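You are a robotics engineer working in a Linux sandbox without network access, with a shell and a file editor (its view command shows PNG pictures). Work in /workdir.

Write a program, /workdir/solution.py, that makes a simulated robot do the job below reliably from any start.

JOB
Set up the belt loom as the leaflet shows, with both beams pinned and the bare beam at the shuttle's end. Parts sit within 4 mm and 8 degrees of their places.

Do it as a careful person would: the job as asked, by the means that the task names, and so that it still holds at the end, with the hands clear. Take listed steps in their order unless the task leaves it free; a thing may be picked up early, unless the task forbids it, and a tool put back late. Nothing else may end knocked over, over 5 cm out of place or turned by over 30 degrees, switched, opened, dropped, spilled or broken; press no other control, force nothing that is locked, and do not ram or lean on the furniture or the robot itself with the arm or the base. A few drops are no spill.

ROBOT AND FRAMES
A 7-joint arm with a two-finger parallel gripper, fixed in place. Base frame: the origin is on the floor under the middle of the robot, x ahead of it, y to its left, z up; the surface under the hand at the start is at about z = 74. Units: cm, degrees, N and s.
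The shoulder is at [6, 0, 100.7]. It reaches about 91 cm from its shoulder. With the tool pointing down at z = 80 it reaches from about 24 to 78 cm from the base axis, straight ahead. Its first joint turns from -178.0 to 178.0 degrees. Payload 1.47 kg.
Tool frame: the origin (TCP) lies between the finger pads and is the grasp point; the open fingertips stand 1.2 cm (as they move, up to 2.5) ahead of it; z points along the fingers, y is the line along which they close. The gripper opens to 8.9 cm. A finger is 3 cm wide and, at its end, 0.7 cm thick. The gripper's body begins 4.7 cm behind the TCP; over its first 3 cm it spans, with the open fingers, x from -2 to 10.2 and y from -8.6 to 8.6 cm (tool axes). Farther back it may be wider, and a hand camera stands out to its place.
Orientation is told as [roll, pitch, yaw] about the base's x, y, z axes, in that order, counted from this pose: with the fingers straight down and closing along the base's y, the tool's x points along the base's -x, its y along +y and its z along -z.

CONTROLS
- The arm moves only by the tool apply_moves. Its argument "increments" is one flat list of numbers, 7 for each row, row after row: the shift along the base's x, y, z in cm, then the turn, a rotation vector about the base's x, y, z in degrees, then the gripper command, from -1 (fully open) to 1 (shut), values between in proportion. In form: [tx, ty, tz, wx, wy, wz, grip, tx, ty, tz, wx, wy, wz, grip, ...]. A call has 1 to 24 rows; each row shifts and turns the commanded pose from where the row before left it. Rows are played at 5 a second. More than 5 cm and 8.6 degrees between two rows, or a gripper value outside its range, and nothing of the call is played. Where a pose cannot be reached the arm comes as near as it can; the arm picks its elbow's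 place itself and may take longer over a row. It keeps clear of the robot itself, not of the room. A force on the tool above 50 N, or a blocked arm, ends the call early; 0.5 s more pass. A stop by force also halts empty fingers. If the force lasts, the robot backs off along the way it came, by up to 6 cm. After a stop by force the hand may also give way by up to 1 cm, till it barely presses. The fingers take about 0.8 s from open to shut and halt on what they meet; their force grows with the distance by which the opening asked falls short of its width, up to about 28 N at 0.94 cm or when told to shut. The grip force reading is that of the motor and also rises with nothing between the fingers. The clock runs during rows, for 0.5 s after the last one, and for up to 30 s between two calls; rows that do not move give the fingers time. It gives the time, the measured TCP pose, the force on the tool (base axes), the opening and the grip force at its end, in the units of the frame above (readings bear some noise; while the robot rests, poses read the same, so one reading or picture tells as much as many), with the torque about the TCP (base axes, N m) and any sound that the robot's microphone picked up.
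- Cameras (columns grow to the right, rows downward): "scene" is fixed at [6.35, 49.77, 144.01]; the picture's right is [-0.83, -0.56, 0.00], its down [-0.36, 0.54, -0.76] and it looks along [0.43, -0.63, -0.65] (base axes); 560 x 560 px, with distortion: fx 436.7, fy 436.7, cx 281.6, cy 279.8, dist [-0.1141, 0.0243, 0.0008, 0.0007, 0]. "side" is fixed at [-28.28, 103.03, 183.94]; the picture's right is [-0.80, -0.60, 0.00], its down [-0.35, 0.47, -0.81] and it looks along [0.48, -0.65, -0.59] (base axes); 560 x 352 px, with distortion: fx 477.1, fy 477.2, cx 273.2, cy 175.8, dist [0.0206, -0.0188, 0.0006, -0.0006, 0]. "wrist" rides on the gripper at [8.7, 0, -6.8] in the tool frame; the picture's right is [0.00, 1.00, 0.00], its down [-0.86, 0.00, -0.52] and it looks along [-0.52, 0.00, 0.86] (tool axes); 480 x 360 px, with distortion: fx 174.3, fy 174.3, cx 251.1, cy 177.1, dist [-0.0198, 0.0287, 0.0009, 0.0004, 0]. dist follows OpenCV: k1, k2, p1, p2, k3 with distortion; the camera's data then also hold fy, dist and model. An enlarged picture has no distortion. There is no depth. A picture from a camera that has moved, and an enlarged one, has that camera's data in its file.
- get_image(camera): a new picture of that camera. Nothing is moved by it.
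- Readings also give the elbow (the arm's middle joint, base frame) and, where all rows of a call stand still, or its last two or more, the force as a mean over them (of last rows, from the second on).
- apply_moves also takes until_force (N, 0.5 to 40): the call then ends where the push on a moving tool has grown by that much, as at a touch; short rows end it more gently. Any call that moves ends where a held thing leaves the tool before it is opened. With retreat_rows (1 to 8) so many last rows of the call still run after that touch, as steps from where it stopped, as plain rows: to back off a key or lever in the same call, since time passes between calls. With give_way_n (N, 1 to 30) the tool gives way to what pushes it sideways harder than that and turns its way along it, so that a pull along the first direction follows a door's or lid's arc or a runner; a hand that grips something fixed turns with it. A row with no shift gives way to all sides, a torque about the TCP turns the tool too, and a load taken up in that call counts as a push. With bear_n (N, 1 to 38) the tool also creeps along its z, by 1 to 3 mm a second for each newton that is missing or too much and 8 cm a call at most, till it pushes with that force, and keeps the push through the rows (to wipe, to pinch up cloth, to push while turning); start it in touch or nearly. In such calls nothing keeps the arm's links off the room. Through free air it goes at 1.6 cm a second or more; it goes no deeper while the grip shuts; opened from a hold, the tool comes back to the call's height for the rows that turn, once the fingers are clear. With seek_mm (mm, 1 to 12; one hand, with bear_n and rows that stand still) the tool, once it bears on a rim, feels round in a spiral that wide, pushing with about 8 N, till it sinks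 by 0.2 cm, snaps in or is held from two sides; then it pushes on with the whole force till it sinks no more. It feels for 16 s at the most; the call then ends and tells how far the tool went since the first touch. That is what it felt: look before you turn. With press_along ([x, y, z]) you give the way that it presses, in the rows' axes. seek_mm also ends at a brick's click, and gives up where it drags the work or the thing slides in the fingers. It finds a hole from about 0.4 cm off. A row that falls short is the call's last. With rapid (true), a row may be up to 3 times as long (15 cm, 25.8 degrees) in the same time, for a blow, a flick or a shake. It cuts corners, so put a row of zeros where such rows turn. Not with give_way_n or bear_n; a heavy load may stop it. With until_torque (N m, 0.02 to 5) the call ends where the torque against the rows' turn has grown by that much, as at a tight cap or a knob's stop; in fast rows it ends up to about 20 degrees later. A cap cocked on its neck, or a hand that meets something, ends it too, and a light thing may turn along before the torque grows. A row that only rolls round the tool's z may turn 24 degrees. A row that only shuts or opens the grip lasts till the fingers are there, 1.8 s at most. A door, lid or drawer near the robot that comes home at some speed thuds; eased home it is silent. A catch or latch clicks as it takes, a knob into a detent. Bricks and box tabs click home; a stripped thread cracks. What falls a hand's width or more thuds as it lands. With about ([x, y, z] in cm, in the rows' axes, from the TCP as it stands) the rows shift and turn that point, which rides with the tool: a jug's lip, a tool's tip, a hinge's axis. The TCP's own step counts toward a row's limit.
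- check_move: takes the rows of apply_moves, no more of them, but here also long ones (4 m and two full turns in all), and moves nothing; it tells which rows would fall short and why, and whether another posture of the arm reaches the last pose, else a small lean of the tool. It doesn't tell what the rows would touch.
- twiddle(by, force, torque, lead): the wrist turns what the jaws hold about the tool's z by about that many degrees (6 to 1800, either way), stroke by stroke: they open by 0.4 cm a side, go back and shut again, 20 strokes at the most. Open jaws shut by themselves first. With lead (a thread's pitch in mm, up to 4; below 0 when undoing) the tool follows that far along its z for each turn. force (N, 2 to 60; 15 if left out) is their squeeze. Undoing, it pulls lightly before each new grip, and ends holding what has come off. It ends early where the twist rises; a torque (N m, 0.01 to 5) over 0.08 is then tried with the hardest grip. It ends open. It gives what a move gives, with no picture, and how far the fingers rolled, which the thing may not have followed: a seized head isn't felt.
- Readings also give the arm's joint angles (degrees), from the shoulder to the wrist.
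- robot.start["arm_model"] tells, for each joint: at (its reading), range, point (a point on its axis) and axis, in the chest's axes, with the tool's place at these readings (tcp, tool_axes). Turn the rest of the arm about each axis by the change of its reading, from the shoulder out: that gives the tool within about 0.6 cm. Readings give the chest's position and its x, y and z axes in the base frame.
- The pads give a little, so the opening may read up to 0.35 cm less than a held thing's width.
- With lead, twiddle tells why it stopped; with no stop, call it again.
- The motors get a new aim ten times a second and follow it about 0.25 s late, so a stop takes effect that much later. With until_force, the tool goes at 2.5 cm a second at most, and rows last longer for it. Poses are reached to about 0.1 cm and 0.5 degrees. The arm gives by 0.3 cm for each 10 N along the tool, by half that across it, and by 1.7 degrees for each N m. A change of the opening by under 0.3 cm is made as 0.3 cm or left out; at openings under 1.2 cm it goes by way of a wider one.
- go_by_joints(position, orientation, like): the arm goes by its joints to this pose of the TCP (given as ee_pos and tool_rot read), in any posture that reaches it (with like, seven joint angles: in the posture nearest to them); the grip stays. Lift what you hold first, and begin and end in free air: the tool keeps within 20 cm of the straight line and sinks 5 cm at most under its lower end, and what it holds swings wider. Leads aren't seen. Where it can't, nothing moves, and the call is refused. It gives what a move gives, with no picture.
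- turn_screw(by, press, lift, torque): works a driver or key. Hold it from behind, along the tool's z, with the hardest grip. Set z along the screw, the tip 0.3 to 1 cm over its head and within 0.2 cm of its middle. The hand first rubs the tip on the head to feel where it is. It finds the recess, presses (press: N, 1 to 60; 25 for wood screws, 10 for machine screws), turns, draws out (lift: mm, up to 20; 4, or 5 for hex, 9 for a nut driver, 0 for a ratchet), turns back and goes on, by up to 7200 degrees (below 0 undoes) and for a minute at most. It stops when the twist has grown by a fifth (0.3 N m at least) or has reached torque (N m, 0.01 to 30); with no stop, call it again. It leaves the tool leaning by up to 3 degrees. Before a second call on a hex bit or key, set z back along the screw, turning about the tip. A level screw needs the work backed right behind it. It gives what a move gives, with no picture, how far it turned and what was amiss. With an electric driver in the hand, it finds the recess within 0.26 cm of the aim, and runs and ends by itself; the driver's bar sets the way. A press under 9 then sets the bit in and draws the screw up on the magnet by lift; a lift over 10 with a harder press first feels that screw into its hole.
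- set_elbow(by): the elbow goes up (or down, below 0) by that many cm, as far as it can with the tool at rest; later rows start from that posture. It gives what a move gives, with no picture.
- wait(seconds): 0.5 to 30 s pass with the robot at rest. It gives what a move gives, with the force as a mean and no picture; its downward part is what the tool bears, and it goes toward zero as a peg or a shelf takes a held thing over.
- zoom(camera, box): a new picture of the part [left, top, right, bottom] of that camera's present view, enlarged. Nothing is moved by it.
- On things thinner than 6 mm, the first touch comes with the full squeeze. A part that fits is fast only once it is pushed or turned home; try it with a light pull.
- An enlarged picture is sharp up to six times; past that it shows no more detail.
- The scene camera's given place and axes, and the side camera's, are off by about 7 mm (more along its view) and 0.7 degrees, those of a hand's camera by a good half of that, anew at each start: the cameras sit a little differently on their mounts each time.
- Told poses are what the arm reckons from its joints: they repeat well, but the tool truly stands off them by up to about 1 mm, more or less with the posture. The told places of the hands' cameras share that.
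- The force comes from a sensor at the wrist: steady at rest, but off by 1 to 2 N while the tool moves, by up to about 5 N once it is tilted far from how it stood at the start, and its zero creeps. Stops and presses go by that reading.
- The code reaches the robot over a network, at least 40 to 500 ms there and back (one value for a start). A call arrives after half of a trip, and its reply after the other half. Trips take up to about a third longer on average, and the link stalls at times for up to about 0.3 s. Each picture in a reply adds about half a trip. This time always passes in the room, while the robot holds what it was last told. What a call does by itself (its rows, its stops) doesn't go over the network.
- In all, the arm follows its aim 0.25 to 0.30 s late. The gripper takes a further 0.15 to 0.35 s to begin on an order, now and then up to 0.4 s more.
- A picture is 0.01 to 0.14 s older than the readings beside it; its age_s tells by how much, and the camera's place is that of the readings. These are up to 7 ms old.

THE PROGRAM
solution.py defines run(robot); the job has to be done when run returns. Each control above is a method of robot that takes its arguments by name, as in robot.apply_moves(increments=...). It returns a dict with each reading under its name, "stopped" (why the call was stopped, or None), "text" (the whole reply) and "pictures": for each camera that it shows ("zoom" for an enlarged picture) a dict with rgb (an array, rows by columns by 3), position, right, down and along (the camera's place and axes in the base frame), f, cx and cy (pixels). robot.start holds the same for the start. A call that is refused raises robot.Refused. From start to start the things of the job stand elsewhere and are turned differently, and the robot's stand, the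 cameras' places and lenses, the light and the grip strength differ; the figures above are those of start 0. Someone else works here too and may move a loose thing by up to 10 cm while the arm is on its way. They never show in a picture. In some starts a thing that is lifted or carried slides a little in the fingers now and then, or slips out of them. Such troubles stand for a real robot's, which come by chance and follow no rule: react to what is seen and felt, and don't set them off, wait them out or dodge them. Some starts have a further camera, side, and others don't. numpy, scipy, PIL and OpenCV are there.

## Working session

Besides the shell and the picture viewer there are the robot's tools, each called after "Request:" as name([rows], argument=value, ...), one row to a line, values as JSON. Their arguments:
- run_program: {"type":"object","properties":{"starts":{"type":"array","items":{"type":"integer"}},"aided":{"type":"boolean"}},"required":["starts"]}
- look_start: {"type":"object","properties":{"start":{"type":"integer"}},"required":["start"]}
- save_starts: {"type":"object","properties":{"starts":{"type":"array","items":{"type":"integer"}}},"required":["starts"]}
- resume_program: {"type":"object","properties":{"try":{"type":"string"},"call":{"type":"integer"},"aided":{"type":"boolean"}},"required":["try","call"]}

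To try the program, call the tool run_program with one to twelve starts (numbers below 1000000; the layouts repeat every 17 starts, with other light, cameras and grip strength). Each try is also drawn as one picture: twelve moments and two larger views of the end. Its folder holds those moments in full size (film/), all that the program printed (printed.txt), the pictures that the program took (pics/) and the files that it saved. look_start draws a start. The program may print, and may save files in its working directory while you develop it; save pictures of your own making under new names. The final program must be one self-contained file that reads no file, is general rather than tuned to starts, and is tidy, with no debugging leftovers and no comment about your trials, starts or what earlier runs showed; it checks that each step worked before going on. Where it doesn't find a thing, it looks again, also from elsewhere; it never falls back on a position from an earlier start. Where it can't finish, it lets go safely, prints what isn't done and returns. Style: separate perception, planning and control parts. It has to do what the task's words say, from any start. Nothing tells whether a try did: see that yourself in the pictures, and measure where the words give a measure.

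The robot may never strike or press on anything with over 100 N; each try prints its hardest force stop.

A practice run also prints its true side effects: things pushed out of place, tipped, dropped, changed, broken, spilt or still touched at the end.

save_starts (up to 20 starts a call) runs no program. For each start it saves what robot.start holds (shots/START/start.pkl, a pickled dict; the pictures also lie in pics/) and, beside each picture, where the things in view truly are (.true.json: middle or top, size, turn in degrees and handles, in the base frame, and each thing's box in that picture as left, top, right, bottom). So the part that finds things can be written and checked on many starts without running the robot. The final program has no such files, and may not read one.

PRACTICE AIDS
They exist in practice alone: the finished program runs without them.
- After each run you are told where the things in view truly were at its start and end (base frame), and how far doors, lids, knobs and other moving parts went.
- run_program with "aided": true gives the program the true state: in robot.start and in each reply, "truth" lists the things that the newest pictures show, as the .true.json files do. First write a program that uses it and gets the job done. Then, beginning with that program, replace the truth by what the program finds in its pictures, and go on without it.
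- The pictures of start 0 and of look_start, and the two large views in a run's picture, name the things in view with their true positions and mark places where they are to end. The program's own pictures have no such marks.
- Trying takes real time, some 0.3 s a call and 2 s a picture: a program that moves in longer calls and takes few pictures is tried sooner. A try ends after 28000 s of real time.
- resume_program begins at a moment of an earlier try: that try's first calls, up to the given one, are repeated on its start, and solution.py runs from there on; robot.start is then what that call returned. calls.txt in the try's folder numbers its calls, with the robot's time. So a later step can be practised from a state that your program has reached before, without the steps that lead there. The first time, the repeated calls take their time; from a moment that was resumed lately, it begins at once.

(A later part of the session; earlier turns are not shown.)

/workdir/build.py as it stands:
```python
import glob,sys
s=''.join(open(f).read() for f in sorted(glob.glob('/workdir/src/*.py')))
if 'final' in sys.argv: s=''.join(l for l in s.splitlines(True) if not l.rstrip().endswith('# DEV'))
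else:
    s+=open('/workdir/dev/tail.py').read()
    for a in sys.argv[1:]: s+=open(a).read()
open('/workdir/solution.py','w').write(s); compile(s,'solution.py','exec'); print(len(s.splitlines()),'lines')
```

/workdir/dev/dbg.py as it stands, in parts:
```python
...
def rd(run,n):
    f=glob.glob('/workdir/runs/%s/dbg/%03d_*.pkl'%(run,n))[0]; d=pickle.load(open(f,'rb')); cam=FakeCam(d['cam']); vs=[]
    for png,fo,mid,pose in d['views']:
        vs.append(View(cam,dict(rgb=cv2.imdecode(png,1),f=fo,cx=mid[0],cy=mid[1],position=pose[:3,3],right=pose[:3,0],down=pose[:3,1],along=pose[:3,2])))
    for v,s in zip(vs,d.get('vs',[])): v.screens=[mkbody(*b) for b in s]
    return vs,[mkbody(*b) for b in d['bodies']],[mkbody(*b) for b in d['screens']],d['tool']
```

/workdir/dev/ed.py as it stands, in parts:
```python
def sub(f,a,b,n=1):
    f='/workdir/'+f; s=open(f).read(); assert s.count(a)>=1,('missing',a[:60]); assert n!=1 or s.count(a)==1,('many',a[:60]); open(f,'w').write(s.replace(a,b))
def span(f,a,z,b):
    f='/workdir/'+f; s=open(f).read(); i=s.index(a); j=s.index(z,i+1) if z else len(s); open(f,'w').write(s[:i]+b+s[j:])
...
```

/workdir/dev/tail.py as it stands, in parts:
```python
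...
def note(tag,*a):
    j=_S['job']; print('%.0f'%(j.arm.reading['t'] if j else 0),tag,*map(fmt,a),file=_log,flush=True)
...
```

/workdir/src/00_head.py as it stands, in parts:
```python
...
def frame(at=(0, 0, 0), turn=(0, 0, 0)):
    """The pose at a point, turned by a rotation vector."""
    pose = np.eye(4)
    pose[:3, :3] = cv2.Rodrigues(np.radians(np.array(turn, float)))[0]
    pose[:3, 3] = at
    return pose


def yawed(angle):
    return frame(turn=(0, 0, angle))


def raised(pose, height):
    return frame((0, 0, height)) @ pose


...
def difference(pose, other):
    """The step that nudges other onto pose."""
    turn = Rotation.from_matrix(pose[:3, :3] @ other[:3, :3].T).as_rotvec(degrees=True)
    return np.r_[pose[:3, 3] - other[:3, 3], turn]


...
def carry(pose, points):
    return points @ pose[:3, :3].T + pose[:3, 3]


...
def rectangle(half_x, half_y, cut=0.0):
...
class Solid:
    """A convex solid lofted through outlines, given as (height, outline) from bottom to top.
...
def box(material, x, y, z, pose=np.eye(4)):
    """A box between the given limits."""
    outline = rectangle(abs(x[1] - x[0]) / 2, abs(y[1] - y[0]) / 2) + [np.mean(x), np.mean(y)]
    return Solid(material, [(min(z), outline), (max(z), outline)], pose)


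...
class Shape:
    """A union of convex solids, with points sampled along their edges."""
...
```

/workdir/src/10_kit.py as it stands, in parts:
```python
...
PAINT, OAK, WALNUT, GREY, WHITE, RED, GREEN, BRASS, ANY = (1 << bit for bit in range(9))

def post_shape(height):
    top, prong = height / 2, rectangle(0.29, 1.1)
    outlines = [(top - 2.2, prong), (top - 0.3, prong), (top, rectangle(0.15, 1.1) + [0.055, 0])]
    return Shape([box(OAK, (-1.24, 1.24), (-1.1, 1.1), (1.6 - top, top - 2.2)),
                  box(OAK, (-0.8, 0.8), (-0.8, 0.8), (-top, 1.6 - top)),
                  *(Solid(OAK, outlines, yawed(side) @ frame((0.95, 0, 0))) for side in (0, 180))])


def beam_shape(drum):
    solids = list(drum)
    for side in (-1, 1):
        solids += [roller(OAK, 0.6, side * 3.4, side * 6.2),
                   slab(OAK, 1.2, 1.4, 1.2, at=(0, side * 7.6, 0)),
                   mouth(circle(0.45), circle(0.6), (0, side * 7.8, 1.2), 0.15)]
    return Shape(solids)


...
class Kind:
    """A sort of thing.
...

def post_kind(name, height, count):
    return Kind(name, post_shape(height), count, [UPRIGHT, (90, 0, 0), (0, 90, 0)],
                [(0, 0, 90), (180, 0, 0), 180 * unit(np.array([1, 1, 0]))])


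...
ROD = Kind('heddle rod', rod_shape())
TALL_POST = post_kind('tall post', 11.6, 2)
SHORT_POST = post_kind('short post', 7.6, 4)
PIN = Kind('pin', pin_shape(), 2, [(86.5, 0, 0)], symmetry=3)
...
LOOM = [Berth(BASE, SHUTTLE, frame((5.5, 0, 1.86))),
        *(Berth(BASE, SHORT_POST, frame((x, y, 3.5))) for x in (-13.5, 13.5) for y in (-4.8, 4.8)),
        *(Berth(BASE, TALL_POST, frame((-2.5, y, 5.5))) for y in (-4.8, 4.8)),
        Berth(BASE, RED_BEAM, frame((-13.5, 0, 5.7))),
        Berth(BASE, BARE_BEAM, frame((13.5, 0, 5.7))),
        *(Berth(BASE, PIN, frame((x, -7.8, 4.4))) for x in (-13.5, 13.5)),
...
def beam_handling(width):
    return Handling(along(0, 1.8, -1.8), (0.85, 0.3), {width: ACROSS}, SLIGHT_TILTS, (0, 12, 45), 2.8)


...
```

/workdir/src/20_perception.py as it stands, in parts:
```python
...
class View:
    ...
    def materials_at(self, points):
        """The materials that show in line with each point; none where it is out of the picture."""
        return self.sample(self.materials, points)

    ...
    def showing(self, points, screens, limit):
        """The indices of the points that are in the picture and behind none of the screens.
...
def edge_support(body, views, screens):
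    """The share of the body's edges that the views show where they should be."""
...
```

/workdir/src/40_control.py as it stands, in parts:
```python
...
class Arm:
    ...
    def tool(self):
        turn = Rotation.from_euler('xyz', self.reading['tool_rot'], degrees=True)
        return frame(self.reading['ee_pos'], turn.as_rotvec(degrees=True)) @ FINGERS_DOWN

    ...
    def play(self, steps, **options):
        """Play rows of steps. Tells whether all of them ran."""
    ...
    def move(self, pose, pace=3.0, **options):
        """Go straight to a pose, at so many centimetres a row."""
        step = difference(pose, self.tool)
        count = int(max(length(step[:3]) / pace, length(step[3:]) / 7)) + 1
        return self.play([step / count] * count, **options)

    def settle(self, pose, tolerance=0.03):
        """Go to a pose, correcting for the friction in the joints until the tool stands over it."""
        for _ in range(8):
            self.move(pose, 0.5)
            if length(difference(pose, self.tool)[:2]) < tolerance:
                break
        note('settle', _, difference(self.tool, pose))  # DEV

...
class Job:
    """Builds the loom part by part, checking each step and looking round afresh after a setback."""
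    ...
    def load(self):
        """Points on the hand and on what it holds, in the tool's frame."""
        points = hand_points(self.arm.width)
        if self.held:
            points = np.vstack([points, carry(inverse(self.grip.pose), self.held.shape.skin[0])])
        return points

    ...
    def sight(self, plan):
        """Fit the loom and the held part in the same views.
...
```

```bash
cd /workdir && cat > /tmp/e.py <<'EOF'
exec(open('/workdir/dev/ed.py').read())
span(K,'def post_shape(height):','def beam_shape','''def post_shape(height, slot):
    def section(inner, outer):
        return rectangle((outer - inner) / 2, 1.1) + [(inner + outer) / 2, 0]

    top, full = height / 2, section(slot / 2, 1.24)
    prong = [(top - 2.2, full), (top - 0.3, full), (top, section(slot / 2 + 0.2, 1.16))]
    return Shape([box(OAK, (-1.24, 1.24), (-1.1, 1.1), (1.6 - top, top - 2.2)),
                  box(OAK, (-0.8, 0.8), (-0.8, 0.8), (-top, 1.6 - top)),
                  *(Solid(OAK, prong, yawed(side)) for side in (0, 180))])


''')
sub(K,'''def post_kind(name, height, count):
    return Kind(name, post_shape(height), count,''','''def post_kind(name, height, slot, count):
    return Kind(name, post_shape(height, slot), count,''')
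sub(K,"post_kind('tall post', 11.6, 2)","post_kind('tall post', 11.6, 0.92, 2)")
sub(K,"post_kind('short post', 7.6, 4)","post_kind('short post', 7.6, 1.32, 4)")
sub(K,"(0, 12, 45), 2.8)","(0, 12, 25, 45), 2.8)")
EOF
python3 /tmp/e.py; python3 build.py; cat dev/s.py; cat dev/l.sh; cat dev/t1.py; cat dev/t4.py; cat dev/dbg.py; ls runs | tail -30
```

```text
1823 lines
import sys,glob,re
num=lambda l:list(map(float,re.findall(r'-?\d+\.\d+',l)))
for f in sorted(glob.glob('/workdir/runs/%s*/log.txt'%sys.argv[1])):
    L=open(f).read().splitlines(); print('##',f.split('/')[-2],L[-1]); seq=[]; mins={}; ev=[]
    lo=lambda k,v:mins.__setitem__(k,min(mins.get(k,9),v))
    for l in L:
        w=l.split()
        if len(w)<2: continue
        if w[1]=='====': seq.append([w[3][:3]+('' if w[-1]=='True' else '>T'),0])
        elif w[1]=='lowered': seq[-1][1]+=1
        elif w[1]=='SETBACK' or 'Error' in l: ev.append(l[:110])
        elif w[1]=='held':
            v=num(l); lo('held',max(v[6],v[10]))
            if v[10]>v[6]+.02 and (abs(v[7])>.2 or abs(v[8])>.2 or abs(v[9])>2): ev.append('%s slid %s %s %.2f>%.2f'%(w[0],seq[-1][0],v[7:10],v[10],v[6]))
        elif w[1]=='inspect': v=num(l); lo('insp',v[-2]); lo('edge',v[-1])
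        elif w[1]=='base': lo('base',num(l)[-1])
        elif w[1]=='found': lo('found',num(l)[-1])
        elif w[1]=='stranger' and num(l)[0]>1: ev.append(l)
        elif w[1]=='final' and 'None' not in l:
            v=num(l); d=sum(x*x for x in v[:3])**.5; lo('-final',-round(d,2))
    print(' '.join('%s%s'%(a,'' if n==1 else '*%d'%n) for a,n in seq),mins)
    if ev: print('  '+'\n  '.join(ev[:int(sys.argv[2]) if len(sys.argv)>2 else 10]))
#!/bin/bash
# l.sh RUN t0 t1 [grep pattern]
awk -v a=$2 -v b=$3 '$1>=a && $1<=b' /workdir/runs/$1/log.txt | grep -a "${4:-.}" | grep -v " settle \| stopped " | cut -c1-${W:-135}
exec(open('/workdir/dev/load.py').read())
for n in sys.argv[1:]:
    d=pickle.load(open(f'/workdir/runs/006_start{n}/d3.pkl','rb')); st=pickle.load(open(f'/workdir/runs/006_start{n}/start.pkl','rb'))
    th=list({(t['name'],tuple(t['centre'])):t for s in d for t in s['truth']}.values())
    cam=Camera(st['pictures']['wrist'],np.eye(4)); views=[View(cam,s['pic']) for s in d if s['cam']=='wrist']; cam.balance(views)
    t0=time.time(); bn=Bench(); bn.calibrate(views)
    print(n,end=' ')
    vol=Volume(views); known=[]; out=[]
    for k in KINDS:
        res=find(k,k.count+int(os.environ.get('X',0)),vol.guesses(k,[b for b in known if b.kind in STANDS]),views,known); res=[(b.support,b) for b in res]
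        if len(res)<k.count: out.append(k.name+' MISSING')
        for i,(r,b) in enumerate(res):
            if i>=k.count: out.append('(%.2f)'%r); continue
            known.append(b); vol.explain(b)
            ts=[t for t in th if t['name'].endswith(k.name)]; e=''
            if ts and (k is not LEAFLET or r<.6):
                t=min(ts,key=lambda t:length(b.centre-t['centre'])); m=k.mismatch(b.pose,frame(t['centre'],(0,0,t['yaw'])))
                e=' ERR %.2f %.1f t%d'%(*m,t['tilt']) if m[0]>.25 or (m[1]>3 and not t['tilt']) else ''
            out.append('%s %.2f%s'%(k.name[:5] if i==0 else '',r,e))
    print(' '.join(out),'%.0fs'%(time.time()-t0))
    if os.environ.get('P'): mont([overlay(views[i],known,z=2) for i in eval(os.environ['P'])],'/tmp/a.png',2,0)
# refit recorded inspect views with weak priors
exec(open('/workdir/dev/dbg.py').read())
for run in sys.argv[1:]:
  for f in sorted(glob.glob('/workdir/runs/%s/dbg/*_inspect.pkl'%run)):
    n=int(f.split('/')[-1][:3]); vs,bs,sc,tool=rd(run,n); b=bs[0]
    if os.environ.get('K','') not in b.kind.name: continue
    p=b.pose
    Fit(vs,{b:(.5,.5,.5,3,3,3)},sc).refine(.25,.15,.1,.06,.04,.04)
    print(n,b.kind.name,fmt(b.pose),fmt(difference(b.pose,p)[:3]),'%.2f %.2f'%(edge_support(b,vs,sc),colour_support(b,vs,sc)))
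# helpers to read dbg pickles
exec(open('/workdir/dev/load.py').read())
class FakeCam:
    def __init__(s,c): s.pose,s.paint=c
def mkbody(n,p): return Body(BYNAME[n] if isinstance(n,str) else fingers(n),p)
def rd(run,n):
    f=glob.glob('/workdir/runs/%s/dbg/%03d_*.pkl'%(run,n))[0]; d=pickle.load(open(f,'rb')); cam=FakeCam(d['cam']); vs=[]
    for png,fo,mid,pose in d['views']:
        vs.append(View(cam,dict(rgb=cv2.imdecode(png,1),f=fo,cx=mid[0],cy=mid[1],position=pose[:3,3],right=pose[:3,0],down=pose[:3,1],along=pose[:3,2])))
    for v,s in zip(vs,d.get('vs',[])): v.screens=[mkbody(*b) for b in s]
    return vs,[mkbody(*b) for b in d['bodies']],[mkbody(*b) for b in d['screens']],d['tool']
002_start0
003_start0
004_start0
005_start0
006_start1
006_start19
006_start20
006_start24
006_start26
006_start27
006_start30
006_start31
006_start32
006_start33
007_start0
007_start26
008_start0
009_start35
009_start36
009_start37
009_start38
009_start39
009_start40
```

```bash
cd /workdir && grep -E "plan|entered|lowered|sight |settle|stopped|truth-held|held" runs/009_start37/log.txt | sed -n 1,110p | cut -c1-190
```

```text
65 ==== plan shuttle 0.00 [40.06 41.15 77.24|-179.4 0.2 25.6] [53.95 4.13 79.21|180.0 -0.0 -79.0] 2.00 2.00 True
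76 settle 0 (0.00 -0.02 0.03 0.01 0.12 -0.23)
84 truth-held (-0.09 -0.03 0.09) 0
86 truth-held (-0.05 0.05 0.04) 1
86 held (-0.03 0.01 0.03 -0.07 -0.15 -0.04) 0.78 (-0.05 0.05 -0.31) 0.79
86 truth-held (-0.02 0.04 0.01) 1
86 sight (0.01 0.12 4.01 0.00 0.12 0.07) (0.00 0.00 0.00)
89 truth-held (-0.04 0.05 0.07) 1
89 held (0.00 -0.01 0.00 -0.10 -0.08 0.03) 0.77 (-0.00 0.01 -0.11) 0.78
89 truth-held (-0.02 -0.03 -0.03) 1
89 sight (-0.06 0.01 1.35 0.02 0.28 0.05) (0.00 0.00 0.00)
97 settle 7 (-0.07 0.03 0.04 0.41 -0.15 0.25)
99 entered True (0.05 0.01 0.13) (-0.20 0.00 -0.60)
100 lowered (0.01 -0.07 -0.02) (-0.20 -0.70 1.90)
103 ==== plan short post 0.00 [65.25 18.82 80.00|-179.8 -0.1 -75.0] [36.23 -4.27 81.04|179.9 -0.0 101.1] 2.00 2.00 True
117 settle 0 (0.00 -0.05 0.03 -0.47 0.26 -0.27)
128 truth-held (0.06 -0.02 0.02) 1
130 truth-held (0.06 -0.01 0.02) 1
130 held (0.03 -0.04 0.04 -0.27 0.29 -0.07) 0.71 (0.01 0.07 0.53) 0.72
130 truth-held (0.04 0.04 -0.02) 1
130 sight (0.08 -0.01 4.93 0.37 -0.25 0.11) (0.00 0.00 0.00)
133 truth-held (0.02 0.02 -0.04) 1
133 held (-0.03 0.03 -0.00 0.03 -0.07 -0.05) 0.74 (-0.03 0.00 -0.12) 0.73
133 truth-held (0.05 -0.01 -0.04) 1
133 sight (-0.04 0.01 2.33 0.27 -0.17 0.30) (0.00 0.00 0.00)
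141 settle 7 (-0.04 -0.04 0.01 -0.10 0.17 -0.21)
143 entered True (0.07 0.03 1.35) (-1.40 -2.40 4.70)
144 stopped in row 2: the force on the tool changed by as much a (-0.50 -0.70 0.20) [36.24 -4.19 82.46|180.0 0.3 101.1]
144 lowered (0.06 0.03 1.34) (-0.50 -0.70 0.20)
145 truth-held (0.09 -0.03 -0.06) 0
145 held (0.02 0.00 0.01 -0.01 0.24 -0.09) 0.75 (0.00 0.02 0.58) 0.76
145 truth-held (0.08 -0.03 -0.06) 0
145 sight (-0.05 0.08 2.29 0.21 -0.18 0.14) (0.00 0.00 0.00)
147 settle 0 (0.01 -0.02 -0.05 -0.06 0.17 -0.26)
148 entered True (-0.01 -0.04 1.25) (-1.20 -0.20 1.50)
150 stopped in row 3: the force on the tool changed by as much a (-0.40 -0.50 0.00) [36.27 -4.25 82.39|-179.6 0.2 100.8]
150 lowered (0.00 -0.06 1.25) (-0.40 -0.50 0.00)
151 truth-held (0.09 0.02 -0.04) 0
151 held (0.01 0.03 -0.00 0.14 0.08 0.03) 0.74 (0.01 -0.00 0.11) 0.74
151 truth-held (-0.01 -0.02 -0.04) 0
151 sight (0.01 0.04 2.31 -0.13 -0.00 -0.11) (0.00 0.00 0.00)
158 settle 6 (-0.01 0.01 -0.02 -0.14 -0.51 -0.01)
159 entered True (0.04 0.02 1.27) (-1.80 -0.60 3.40)
160 stopped in row 2: the force on the tool changed by as much a (-0.10 -0.50 -0.20) [36.24 -4.27 82.43|180.0 0.4 100.9]
160 lowered (0.04 0.01 1.29) (-0.10 -0.50 -0.20)
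162 truth-held (0.03 -0.04 -0.05) 0
162 held (0.02 -0.03 0.01 0.02 -0.12 0.02) 0.75 (0.02 0.01 -0.13) 0.75
162 truth-held (0.02 -0.01 -0.07) 0
162 sight (-0.07 -0.01 2.30 -0.32 0.28 -0.02) (0.00 0.00 0.00)
170 settle 7 (-0.05 -0.10 -0.05 0.05 -0.06 -0.02)
171 entered True (-0.01 0.07 1.28) (-1.40 -1.00 2.80)
172 stopped in row 3: the force on the tool changed by as much a (-1.80 -1.00 4.40) [36.24 -4.20 82.42|180.0 0.4 100.9]
172 lowered (-0.01 0.07 1.28) (-1.80 -1.00 4.40)
173 truth-held (0.01 -0.02 -0.11) 0
173 held (-0.01 -0.00 -0.03 0.07 0.03 0.01) 0.74 (-0.01 -0.03 0.10) 0.74
173 truth-held (0.03 -0.02 0.02) 0
173 sight (0.04 -0.00 2.28 0.07 0.03 -0.03) (0.00 0.00 0.00)
182 settle 7 (-0.00 -0.04 -0.04 0.04 -0.38 -0.03)
183 entered True (0.10 -0.05 1.33) (-0.30 -1.90 2.60)
184 stopped in row 3: the force on the tool changed by as much a (0.50 -1.90 0.70) [36.26 -4.13 82.47|-180.0 0.5 101.0]
184 lowered (0.09 -0.00 1.35) (0.50 -1.90 0.70)
185 truth-held (0.03 -0.02 -0.05) 0
185 held (-0.01 -0.01 -0.02 0.08 0.17 0.01) 0.73 (-0.01 -0.02 0.31) 0.73
185 truth-held (0.04 -0.01 -0.03) 0
185 sight (-0.06 -0.02 2.33 0.42 0.17 -0.04) (0.00 0.00 0.00)
194 settle 7 (-0.01 0.02 -0.08 0.04 -0.00 -0.04)
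195 entered True (0.05 0.00 1.39) (-1.70 -0.90 4.00)
196 stopped in row 2: the force on the tool changed by as much a (-0.70 -0.70 0.70) [36.29 -4.11 82.49|179.9 0.6 100.9]
196 lowered (0.04 0.00 1.39) (-0.70 -0.70 0.70)
197 truth-held (0.07 0.06 -0.05) 0
197 held (-0.03 0.02 0.02 0.03 -0.13 -0.01) 0.74 (-0.06 0.04 -0.03) 0.74
197 truth-held (0.10 0.03 0.03) 0
197 sight (0.00 0.03 2.28 -0.07 -0.10 -0.03) (0.00 0.00 0.00)
206 settle 7 (0.01 -0.12 0.09 -0.07 -0.10 0.47)
207 entered True (0.07 0.03 1.29) (-2.10 0.70 5.10)
208 stopped in row 3: the force on the tool changed by as much a (-0.70 -0.30 1.20) [36.25 -4.34 82.41|179.9 0.6 100.9]
208 lowered (0.05 0.04 1.28) (-0.70 -0.30 1.20)
210 truth-held (0.10 0.04 -0.03) 0
210 held (0.00 0.01 0.00 -0.04 0.06 -0.03) 0.73 (0.02 -0.01 -0.29) 0.74
210 truth-held (0.11 -0.07 -0.03) 0
210 sight (-0.11 0.04 2.33 0.32 0.26 0.00) (0.00 0.00 0.00)
218 settle 7 (-0.00 0.02 0.02 0.24 0.14 0.00)
220 entered True (-0.03 0.08 1.09) (-0.10 -0.30 -0.30)
221 lowered (-0.01 0.01 -0.06) (-2.10 2.10 1.60)
224 ==== plan short post 0.00 [43.44 19.06 80.03|-179.7 0.5 -25.3] [34.36 5.15 81.02|-179.9 -0.0 -78.9] 2.00 2.00 True
238 settle 0 (-0.04 -0.03 0.08 -0.01 -0.10 -0.04)
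247 truth-held (-0.01 -0.04 0.06) 1
249 truth-held (0.00 0.08 0.12) 1
249 held (-0.01 0.03 0.05 0.11 -0.22 -0.09) 0.69 (-0.07 0.12 -0.02) 0.71
249 truth-held (0.07 0.05 -0.10) 1
249 sight (0.05 0.13 4.89 -0.09 -0.63 0.13) (0.00 0.00 0.00)
251 truth-held (0.05 -0.04 -0.00) 1
251 held (0.00 -0.05 -0.00 -0.03 0.16 0.04) 0.70 (0.01 -0.01 0.32) 0.71
251 truth-held (0.04 0.01 -0.10) 1
251 sight (-0.09 -0.02 2.31 -0.20 0.20 0.16) (0.00 0.00 0.00)
258 settle 5 (-0.01 0.01 -0.05 0.15 -0.04 -0.34)
260 entered True (-0.02 0.04 1.21) (-0.50 0.50 -0.10)
262 stopped in row 6: the force on the tool changed by as much a (0.10 0.80 0.50) [34.37 5.11 80.99|179.9 0.3 -78.9]
262 lowered (-0.02 0.01 -0.05) (0.10 0.80 0.50)
265 ==== plan short post 2.50 [66.86 26.15 79.99|-180.0 -0.2 -125.9] [62.73 0.91 81.01|180.0 -0.0 101.1] 1.30 2.00 True
282 settle 2 (-0.01 0.07 0.03 -0.15 0.09 0.34)
295 truth-held (0.07 -0.04 0.05) 1
297 truth-held (0.09 -0.05 0.08) 1
297 held (0.03 -0.01 0.04 -0.07 0.39 -0.03) 0.72 (0.02 0.06 0.71) 0.72
297 truth-held (0.06 -0.04 0.04) 1
297 sight (0.03 -0.08 5.04 0.36 0.25 0.44) (0.00 0.00 0.00)
300 truth-held (0.00 0.02 -0.07) 1
300 held (-0.04 0.01 -0.00 -0.01 -0.05 0.01) 0.75 (-0.05 0.01 0.02) 0.75
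300 truth-held (0.04 0.01 -0.07) 1
300 sight (-0.02 0.03 2.25 0.29 0.23 -0.06) (0.00 0.00 0.00)
```

```bash
cd /workdir && cat dev/x1.py; ls runs/008_start0; cut -c1-220 runs/008_start0/log.txt | grep -v -E " (guess|spot|found|settle|show|held|base|sight|inspect) " | tail -50
```

```text
LOOM[:]=LOOM[1:2]+LOOM[5:6]
_ins=Job.insert
def ins(self,plan,entering):
    arm=self.arm; entry=1.6
    for d in [(0,0),(.08,0),(-.08,0),(0,.08),(.15,0),(0,-.15),(-.25,0)]:
        arm.move(raised(entering,entry+.8),.7); entering,seated=self.sight(plan)
        e=entering@frame((*d,0)); arm.settle(raised(e,entry+.2)); note('EXP',d)
        for k in range(9):
            arm.play([np.array([0,0,-.1,0,0,0]),np.zeros(6),np.zeros(6),np.zeros(6)]); R=entering[:3,:3].T
            note('X',R@difference(arm.tool,raised(entering,entry))[:3],R@arm.reading['force'],R@arm.reading['torque'])
            if arm.reading['force'][2]>12: break
    _ins(self,plan,entering)
Job.insert=ins
calls.txt
dbg
film
film.png
log.txt
pics
printed.txt
solution.py
297 X (-0.05 -0.00 0.29) (0.10 -0.01 0.60) (-0.00 -0.02 0.02)
298 X (-0.05 0.01 0.42) (0.01 0.10 0.50) (0.02 -0.01 0.01)
300 X (-0.06 -0.00 0.52) (-0.28 0.23 0.30) (0.03 0.04 0.02)
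301 X (-0.05 -0.00 0.62) (-0.26 0.33 0.40) (0.05 0.02 0.01)
306 EXP (0 0.08)
308 X (0.01 0.06 -0.09) (-0.04 0.51 0.20) (0.08 0.00 0.01)
309 X (-0.01 0.05 0.04) (0.20 -0.02 0.20) (0.01 -0.04 0.01)
310 X (-0.01 0.05 0.04) (0.22 0.18 0.10) (0.04 -0.03 0.01)
312 X (-0.01 0.09 0.15) (0.32 0.16 0.30) (0.04 -0.06 0.01)
313 X (-0.02 0.08 0.20) (0.43 -0.65 -2.00) (0.10 -0.06 -0.00)
315 X (-0.01 0.05 0.20) (0.35 -1.34 -4.50) (0.17 -0.06 0.00)
316 X (-0.02 0.06 0.20) (0.16 -2.13 -6.60) (0.23 -0.02 -0.02)
317 X (-0.01 0.04 0.65) (0.35 -0.44 0.50) (0.06 -0.06 -0.00)
319 X (-0.01 0.04 0.64) (0.33 -0.64 0.40) (0.07 -0.04 -0.00)
323 EXP (0.15 0)
325 X (0.16 0.00 -0.09) (0.39 -0.14 0.40) (-0.03 -0.06 0.00)
326 X (0.16 0.01 0.02) (0.19 -0.12 0.50) (-0.01 -0.03 0.01)
328 X (0.14 -0.00 0.10) (-0.18 0.22 -0.30) (-0.03 -0.10 0.01)
329 X (0.12 -0.00 0.14) (-0.70 0.08 -1.70) (0.02 -0.13 -0.00)
330 X (0.11 0.01 0.14) (-1.59 0.18 -3.30) (0.02 -0.20 -0.01)
332 X (0.12 0.05 0.15) (-1.88 -0.59 -3.90) (0.13 -0.29 -0.01)
333 X (0.07 0.03 0.24) (-1.94 -0.18 -4.70) (0.08 -0.24 -0.01)
335 X (0.06 0.07 0.26) (-2.44 -1.93 -7.30) (0.23 -0.21 -0.02)
336 X (0.05 0.08 0.26) (-2.51 -1.62 -7.00) (0.26 -0.22 -0.02)
344 EXP (0 -0.15)
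346 X (0.03 -0.15 -0.14) (0.20 -0.02 0.30) (0.01 -0.04 0.02)
347 X (0.01 -0.15 0.02) (0.10 -0.01 0.70) (0.02 -0.02 0.01)
348 X (0.02 -0.15 0.13) (0.26 0.47 0.30) (-0.02 -0.05 0.01)
350 X (0.03 -0.12 0.18) (0.31 0.97 -0.90) (-0.10 -0.06 0.00)
351 X (0.02 -0.09 0.19) (0.40 0.96 -2.20) (-0.06 -0.05 0.01)
353 X (0.05 -0.09 0.41) (0.94 1.10 0.89) (-0.15 0.01 0.00)
354 X (0.00 -0.09 0.47) (1.80 1.70 -0.91) (-0.16 0.10 -0.02)
356 X (0.04 -0.08 0.58) (1.14 1.18 -0.31) (-0.10 0.04 -0.01)
357 X (0.01 -0.10 0.66) (1.87 2.30 -0.41) (-0.11 0.12 -0.02)
364 EXP (-0.25 0)
365 X (-0.18 -0.05 -0.10) (0.21 0.08 0.60) (0.03 -0.03 0.01)
366 X (-0.19 -0.03 0.02) (0.02 0.20 0.60) (0.03 -0.00 0.01)
368 X (-0.19 -0.03 0.01) (0.11 0.09 0.50) (0.02 -0.00 0.02)
369 X (-0.17 -0.00 0.10) (0.70 -0.08 0.00) (-0.00 -0.01 0.01)
370 X (-0.14 0.00 0.14) (1.14 0.27 -1.40) (0.01 0.06 0.01)
372 X (-0.11 0.07 0.20) (2.35 -0.68 -3.29) (0.04 0.15 -0.01)
373 X (-0.09 0.05 0.22) (2.01 -0.14 -3.49) (-0.01 0.11 -0.00)
375 X (-0.11 -0.01 0.58) (2.59 0.61 -0.09) (0.01 0.23 -0.01)
376 X (-0.11 0.04 0.70) (2.72 -0.01 -0.79) (0.03 0.19 -0.01)
386 entered True (0.02 -0.01 1.24) (0.00 0.10 -0.50)
388 lowered (0.00 0.02 0.02) (-0.70 0.40 3.30) (-0.03 0.09 -0.01)
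391 check [-2.51 -4.84 5.55|-0.1 -0.1 178.8]
400 final short post (-0.06 -0.01 -0.03 0.02 -0.08 0.93)
400 final tall post (-0.01 0.03 -0.04 0.37 0.25 -1.18)
400 END real 407 cpu 61
```

```bash
cd /workdir && cat > dev/x2.py <<'EOF'
LOOM[:]=LOOM[1:2]
_ins=Job.insert
def ins(self,plan,entering):
    arm=self.arm; entry=1.5
    for d,bear,mm in [((0.07,0),6,2),((.15,0),6,2),((-.12,0.1),6,2),((0,-.2),6,3),((.3,.1),6,4),((-.3,-.2),8,4),((0.15,0.15),4,2),((0.1,-0.1),3,2)]:
        arm.move(raised(entering,entry+.8),.7); entering,seated=self.sight(plan)
        e=entering@frame((*d,0)); arm.settle(raised(e,entry+.25),.05); note('EXP',d,bear,mm)
        g=arm.move(raised(e,entry-.6),.12,until_force=4); R=entering[:3,:3].T
        note('X touch',g,R@difference(arm.tool,entering)[:3],R@arm.reading['force'])
        if arm.tool[2,3]-seated[2,3]>1.1:
            arm.play([np.zeros(6)]*2,bear_n=bear,seek_mm=mm)
            note('X seek',R@difference(arm.tool,entering)[:3],R@arm.reading['force'],arm.reading['stopped'],[l for l in arm.reading['text'].splitlines() if ':' not in l[:18]])
        arm.move(raised(arm.tool,1.5),.3)
    _ins(self,plan,entering)
Job.insert=ins
EOF
python3 build.py dev/x2.py
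```

```text
1838 lines
```

Request:
run_program(starts=[37,36], aided=true)

```text
start 37: the program ran to its end; ended at 223 s after 137 calls; force stops 0; side effects: none; picture: runs/010_start37/film.png
truly, at the start (base frame, cm): loom base middle [48.5, 3.0, 75.3], turned 11.0 degrees; short post middle [66.8, 26.1, 77.8], turned -36.0 degrees; short post middle [43.4, 19.1, 77.8], turned 66.0 degrees; short post middle [65.2, 18.8, 77.8], turned 15.0 degrees; short post middle [68.3, 43.3, 77.8], turned 37.0 degrees; tall post middle [59.1, 31.1, 80.8], turned -93.0 degrees; tall post middle [58.8, 25.1, 80.8], turned -93.0 degrees; red warp beam middle [55.5, -12.8, 75.2], turned -90.0 degrees; bare beam middle [60.4, -17.6, 75.2], turned -90.0 degrees; heddle rod middle [67.7, -32.0, 77.9], turned -107.0 degrees; brass pin middle [63.6, -34.9, 78.9], turned -107.0 degrees; brass pin middle [69.4, -36.7, 78.9], turned -107.0 degrees; weaving shuttle middle [40.0, 41.1, 75.2], turned 116.0 degrees
truly, at the end (base frame, cm): loom base middle [48.5, 3.1, 75.3], turned 11.0 degrees; short post middle [66.8, 26.1, 77.8], turned -36.0 degrees; short post middle [43.4, 19.1, 77.8], turned 66.0 degrees; short post middle [36.1, -4.1, 78.8], turned 11.0 degrees; short post middle [68.3, 43.3, 77.8], turned 37.0 degrees; tall post middle [59.1, 31.1, 80.8], turned -93.0 degrees; tall post middle [58.8, 25.1, 80.8], turned -93.0 degrees; red warp beam middle [55.5, -12.8, 75.2], turned -90.0 degrees; bare beam middle [60.4, -17.6, 75.2], turned -90.0 degrees; heddle rod middle [67.7, -32.0, 77.9], turned -107.0 degrees; brass pin middle [69.4, -36.7, 78.9], turned -107.0 degrees; weaving shuttle middle [40.0, 41.1, 75.2], turned 116.0 degrees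; leaflet middle [83.8, 7.0, 87.3], turned -93.0 degrees; pin rack middle [67.2, -33.4, 75.8], turned -107.0 degrees; post rack middle [56.1, 31.2, 75.3], turned -93.0 degrees

start 36: the program ran to its end; ended at 270 s after 139 calls; force stops 0; side effects: none; picture: runs/010_start36/film.png
truly, at the start (base frame, cm): loom base middle [45.5, -11.7, 75.3], turned 5.0 degrees; short post middle [63.1, 3.2, 77.8], turned -31.0 degrees; short post middle [69.5, 4.9, 77.8], turned -35.0 degrees; short post middle [56.8, 35.3, 77.8], turned -62.0 degrees; short post middle [46.1, 34.4, 77.8], turned -129.0 degrees; tall post middle [60.5, 16.2, 80.8], turned -85.0 degrees; tall post middle [61.0, 10.2, 80.8], turned -85.0 degrees; red warp beam middle [50.0, -27.7, 75.2], turned 104.0 degrees; bare beam middle [51.2, -37.4, 75.2], turned -92.0 degrees; heddle rod middle [47.3, -46.0, 77.9], turned -75.0 degrees; brass pin middle [45.5, -50.7, 78.9], turned -75.0 degrees; brass pin middle [51.3, -49.1, 78.9], turned -75.0 degrees; weaving shuttle middle [38.4, 15.3, 75.2], turned -4.0 degrees; post rack middle [57.5, 15.9, 75.3], turned -85.0 degrees
truly, at the end (base frame, cm): loom base middle [45.2, -11.7, 75.3], turned 5.0 degrees; short post middle [63.1, 3.2, 77.8], turned -31.0 degrees; short post middle [69.5, 4.9, 77.8], turned -35.0 degrees; short post middle [56.8, 35.3, 77.8], turned -62.0 degrees; short post middle [32.2, -17.7, 78.8], turned -175.0 degrees; tall post middle [60.5, 16.2, 80.8], turned -85.0 degrees; tall post middle [61.0, 10.2, 80.8], turned -85.0 degrees; red warp beam middle [50.0, -27.7, 75.2], turned 104.0 degrees; bare beam middle [51.2, -37.4, 75.2], turned -92.0 degrees; heddle rod middle [47.3, -46.0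, 77.9], turned -75.0 degrees; brass pin middle [45.5, -50.7, 78.9], turned -75.0 degrees; brass pin middle [51.3, -49.1, 78.9], turned -75.0 degrees; weaving shuttle middle [38.4, 15.3, 75.2], turned -4.0 degrees; pin rack middle [47.7, -47.5, 75.8], turned -75.0 degrees; post rack middle [57.5, 15.9, 75.3], turned -85.0 degrees; leaflet middle [84.2, -4.9, 87.3], turned -86.0 degrees
```

```bash
cd /workdir && for s in 37 36; do grep -E " (EXP|X|base|lowered) " runs/010_start$s/log.txt | cut -c1-260; echo; done
```

```text
26 guess loom base [48.79 3.03 74.75|-0.1 -0.3 -169.0] 0.54
26 guess loom base [48.73 3.04 74.72|0.1 0.1 10.9] 0.64
26 spot loom base 0.89 2 [48.73 3.04 74.72|0.1 0.1 10.9] 0.64
26 guess loom base [48.57 3.07 75.31|-0.0 -0.0 -169.0] 0.61
26 guess loom base [48.57 3.07 75.31|0.0 0.0 11.0] 0.76
26 spot loom base 0.83 2 [48.57 3.07 75.31|0.0 0.0 11.0] 0.76
26 found loom base [48.57 3.07 75.31|0.0 0.0 11.0] 0.76
87 base (-0.00 -0.05 0.05 0.01 0.01 -0.05) 0.56
90 base (-0.04 -0.00 -0.02 0.02 0.01 0.02) 0.64
94 EXP (0.07 0) 6 2
96 X touch False (0.06 0.01 -1.41) (-0.26 -0.25 -0.00)
101 X seek (0.01 0.06 0.04) (0.10 0.53 -0.59) stopped in row 2: it sank and bears again, or is held from two sides; the commanded pose is now the measured one (joints allow a turn about the tool's z of: [110.0, -290.0] the tool went since the first touch: [-0.
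104 base (0.00 -0.02 0.01 -0.01 -0.00 0.07) 0.64
106 EXP (0.15 0) 6 2
108 X touch False (0.08 -0.01 -1.43) (0.16 0.23 0.30)
112 X seek (-0.01 0.03 0.03) (0.21 -0.57 0.10) stopped in row 2: it sank and bears again, or is held from two sides; the commanded pose is now the measured one (joints allow a turn about the tool's z of: [150.0, -290.0] the tool went since the first touch: [-0
115 base (0.01 -0.02 0.00 -0.00 -0.01 0.04) 0.64
116 EXP (-0.12 0.10) 6 2
119 X touch True (-0.11 0.06 -0.93) (-0.24 0.16 0.70)
121 base (-0.03 -0.00 0.02 0.01 0.00 0.02) 0.64
123 EXP (0 -0.20) 6 3
125 X touch False (-0.00 -0.16 -1.39) (0.12 0.43 -0.10)
129 X seek (-0.06 -0.06 0.09) (0.03 0.41 -0.50) stopped in row 2: it sank and bears again, or is held from two sides; the commanded pose is now the measured one (joints allow a turn about the tool's z of: [110.0, -290.0] the tool went since the first touch: [-
132 base (0.01 0.01 -0.04 -0.00 -0.01 -0.01) 0.61
134 EXP (0.30 0.10) 6 4
135 X touch False (0.31 0.04 -1.56) (0.26 0.25 -0.40)
142 X seek (-0.09 0.08 0.03) (0.53 -0.10 -0.50) stopped in row 2: it sank and bears again, or is held from two sides; the commanded pose is now the measured one (joints allow a turn about the tool's z of: [150.0, -290.0] the tool went since the first touch: [-
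145 base (-0.02 -0.00 0.01 0.00 0.02 -0.03) 0.64
148 EXP (-0.30 -0.20) 8 4
150 X touch False (-0.28 -0.21 -1.44) (0.39 0.59 0.20)
157 X seek (-0.39 -0.06 0.05) (-0.02 0.61 0.20) stopped in row 2: it sank and bears again, or is held from two sides; the commanded pose is now the measured one (joints allow a turn about the tool's z of: [110.0, -290.0] the tool went since the first touch: [-
160 base (0.01 0.15 0.01 -0.00 0.01 -0.51) 0.62
161 EXP (0.15 0.15) 4 2
163 X touch False (0.13 0.12 -1.44) (-0.02 0.10 0.10)
170 X seek (-0.04 0.00 0.07) (0.72 0.54 -0.29) stopped in row 2: it sank and bears again, or is held from two sides; the commanded pose is now the measured one (joints allow a turn about the tool's z of: [110.0, -290.0] the tool went since the first touch: [0.
173 base (-0.01 -0.02 0.01 0.00 -0.03 0.13) 0.64
175 EXP (0.10 -0.10) 3 2
177 X touch False (0.12 -0.14 -1.44) (0.29 0.06 0.10)
185 X seek (-0.46 -0.12 -1.53) (0.81 0.66 -1.49) None (joints allow a turn about the tool's z of: [150.0, -290.0] the tool went since the first touch: [-0.17, 0.52, 0.11])
188 base (0.03 -0.00 -0.01 -0.01 0.00 -0.01) 0.64
193 lowered (-0.02 0.05 1.26) (-0.30 0.50 0.20)
194 base (-0.04 0.00 0.01 0.01 0.02 0.00) 0.62
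200 lowered (0.03 0.05 1.29) (-0.40 -0.20 -0.50)
201 base (0.01 0.01 -0.00 -0.01 -0.01 -0.01) 0.64
208 lowered (0.01 -0.01 -0.05) (-0.30 -0.40 0.60)
210 base (0.01 0.02 -0.01 -0.01 0.01 0.09) 0.57
222 base (0.02 0.01 -0.04 0.02 -0.08 -0.03) 0.70

32 guess loom base [45.37 -11.70 75.44|0.5 -0.2 -174.5] 0.45
32 guess loom base [45.37 -11.68 75.48|-0.6 0.0 5.5] 0.55
32 spot loom base 0.79 2 [45.37 -11.68 75.48|-0.6 0.0 5.5] 0.55
32 guess loom base [45.48 -11.73 75.31|-0.2 0.0 5.2] 0.79
32 guess loom base [45.48 -11.73 75.30|0.2 -0.1 -174.8] 0.65
32 spot loom base 0.83 2 [45.48 -11.73 75.31|-0.2 0.0 5.2] 0.79
32 found loom base [45.48 -11.73 75.31|-0.2 0.0 5.2] 0.79
100 base (-0.01 -0.03 0.03 0.04 0.03 -0.06) 0.55
103 base (0.01 0.01 0.03 0.01 0.01 0.02) 0.63
106 EXP (0.07 0) 6 2
108 X touch False (0.07 0.01 -1.41) (-0.11 0.09 -0.10)
112 X seek (-0.08 0.03 0.01) (0.51 -0.05 0.10) stopped in row 2: it sank and bears again, or is held from two sides; the commanded pose is now the measured one (joints allow a turn about the tool's z of: [130.0, -270.0] the tool went since the first touch: [-0
115 base (-0.02 -0.02 -0.01 -0.01 0.00 0.01) 0.64
117 EXP (0.15 0) 6 2
119 X touch False (0.19 -0.07 -1.49) (-0.32 0.17 -0.30)
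126 X seek (0.13 -0.11 0.06) (0.22 -0.18 -0.30) stopped in row 2: it sank and bears again, or is held from two sides; the commanded pose is now the measured one (joints allow a turn about the tool's z of: [130.0, -270.0] the tool went since the first touch: [-
129 base (0.04 -0.07 -0.00 0.01 -0.03 0.25) 0.67
135 EXP (-0.12 0.10) 6 2
137 X touch False (-0.09 -0.01 -1.30) (-0.33 -0.83 0.70)
156 X seek (-0.13 0.10 0.00) (2.01 -1.63 -7.09) None (joints allow a turn about the tool's z of: [130.0, -270.0] the tool went since the first touch: [-0.1, 0.07, -0.01])
159 base (-0.23 0.10 0.01 -0.01 0.03 -0.69) 0.62
167 EXP (0 -0.20) 6 3
169 X touch False (0.08 -0.13 -1.37) (-0.01 0.10 0.30)
173 X seek (-0.01 -0.04 0.07) (-0.01 0.20 -0.30) stopped in row 2: it sank and bears again, or is held from two sides; the commanded pose is now the measured one (joints allow a turn about the tool's z of: [130.0, -270.0] the tool went since the first touch: [
176 base (0.01 -0.01 -0.01 0.01 0.01 -0.01) 0.64
181 EXP (0.30 0.10) 6 4
183 X touch False (0.33 0.10 -1.54) (0.01 0.00 -0.50)
190 X seek (-0.12 0.06 0.06) (0.10 -0.09 0.30) stopped in row 2: it sank and bears again, or is held from two sides; the commanded pose is now the measured one (joints allow a turn about the tool's z of: [130.0, -270.0] the tool went since the first touch: [-0
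194 base (0.01 0.02 -0.00 0.00 -0.02 -0.05) 0.62
201 EXP (-0.30 -0.20) 8 4
202 X touch False (-0.26 -0.19 -1.43) (0.42 -0.16 -0.09)
207 X seek (-0.15 0.02 0.04) (0.30 0.13 -0.29) stopped in row 2: it sank and bears again, or is held from two sides; the commanded pose is now the measured one (joints allow a turn about the tool's z of: [130.0, -270.0] the tool went since the first touch: [-0
210 base (-0.06 0.06 0.04 -0.00 0.00 -0.09) 0.62
217 EXP (0.15 0.15) 4 2
219 X touch False (0.21 0.14 -1.48) (0.00 -0.10 0.30)
226 X seek (0.00 0.01 0.05) (-0.18 0.18 -1.60) stopped in row 2: it sank and bears again, or is held from two sides; the commanded pose is now the measured one (joints allow a turn about the tool's z of: [130.0, -270.0] the tool went since the first touch: [0.
230 base (0.03 -0.06 -0.03 0.01 0.01 0.09) 0.65
232 EXP (0.10 -0.10) 3 2
234 X touch False (0.08 -0.12 -1.44) (-0.27 -0.32 -0.11)
241 X seek (-0.03 -0.10 0.00) (0.15 -0.49 -0.40) stopped in row 2: it sank and bears again, or is held from two sides; the commanded pose is now the measured one (joints allow a turn about the tool's z of: [130.0, -270.0] the tool went since the first touch: [
244 base (0.00 -0.00 0.01 -0.01 -0.01 0.02) 0.63
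252 lowered (-0.00 0.00 -0.04) (2.20 2.50 1.30)
256 truth loom base (45.20 -11.70 75.30) 5.00 0
256 base (-0.02 -0.01 -0.04 -0.03 -0.05 0.05) 0.62
269 base (-0.02 0.02 -0.00 0.02 -0.04 0.03) 0.70
```

```bash
cd /workdir
python3 build.py; cat > dev/t6.py <<'EOF'
# supports per material in recorded surveys
exec(open('/workdir/dev/dbg.py').read())
def cs(body,views,screens):
    points, materials = body.shape.skin
    points = carry(body.pose, points)
    found, expected = np.zeros((2, len(points)))
    for view in views:
        shown, _ = view.showing(points, {body, *screens}, 500)
        found[shown] += view.materials_at(points[shown]) & materials[shown] > 0
        expected[shown] += 1
    return {int(m):round(float(found[materials == m].sum() / (expected[materials == m].sum() + 1)),2) for m in body.shape.materials if m!=ANY}
for run in sys.argv[1:]:
  for f in sorted(glob.glob('/workdir/runs/%s/dbg/*_survey.pkl'%run))[:1]:
    n=int(f.split('/')[-1][:3]); vs,bs,sc,tool=rd(run,n)
    print(run,n,[(b.kind.name[:5],'%.2f'%edge_support(b,vs,bs),cs(b,vs,bs)) for b in bs if os.environ.get('K','') in b.kind.name])
EOF
K=shut python3 dev/t6.py 009_start35 009_start36 009_start37 009_start38 009_start39 009_start40; python3 -c "
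import pickle;d=pickle.load(open('/workdir/shots/0/start.pkl','rb'));print(d.keys())"; cat dev/v.py
```

```text
1823 lines
009_start35 1 [('shutt', '0.74', {64: 0.47, 2: 0.81})]
009_start36 1 [('shutt', '0.70', {64: 0.29, 2: 0.58})]
009_start37 1 [('shutt', '0.75', {64: 0.41, 2: 0.73})]
009_start38 1 [('shutt', '0.79', {64: 0.38, 2: 0.67})]
009_start39 1 [('shutt', '0.76', {64: 0.26, 2: 0.68})]
009_start40 1 [('shutt', '0.76', {64: 0.39, 2: 0.71})]
dict_keys(['stopped', 'text', 't', 'ee_pos', 'tool_rot', 'force', 'torque', 'width', 'grip_force', 'joint angles', 'elbow', 'chest position', 'chest axes', 'pictures', 'arm_model'])
# python3 dev/v.py RUN n[:view] ... -> /tmp/a.png  (RAW=1 no overlay)
exec(open('/workdir/dev/dbg.py').read())
ims=[]
for a in sys.argv[2:]:
    n,_,k=a.partition(':'); vs,bs,sc,tool=rd(sys.argv[1],int(n))
    for v in ([vs[int(k)]] if k else vs):
        if os.environ.get('RAW'): ims.append(overlay(v,[]))
        if os.environ.get('RAW')!='1': ims.append(overlay(v,bs,bs+sc))
c=int(os.environ.get('C',2)); w=1500//c
mont(ims,'/tmp/a.png',c,w)
```

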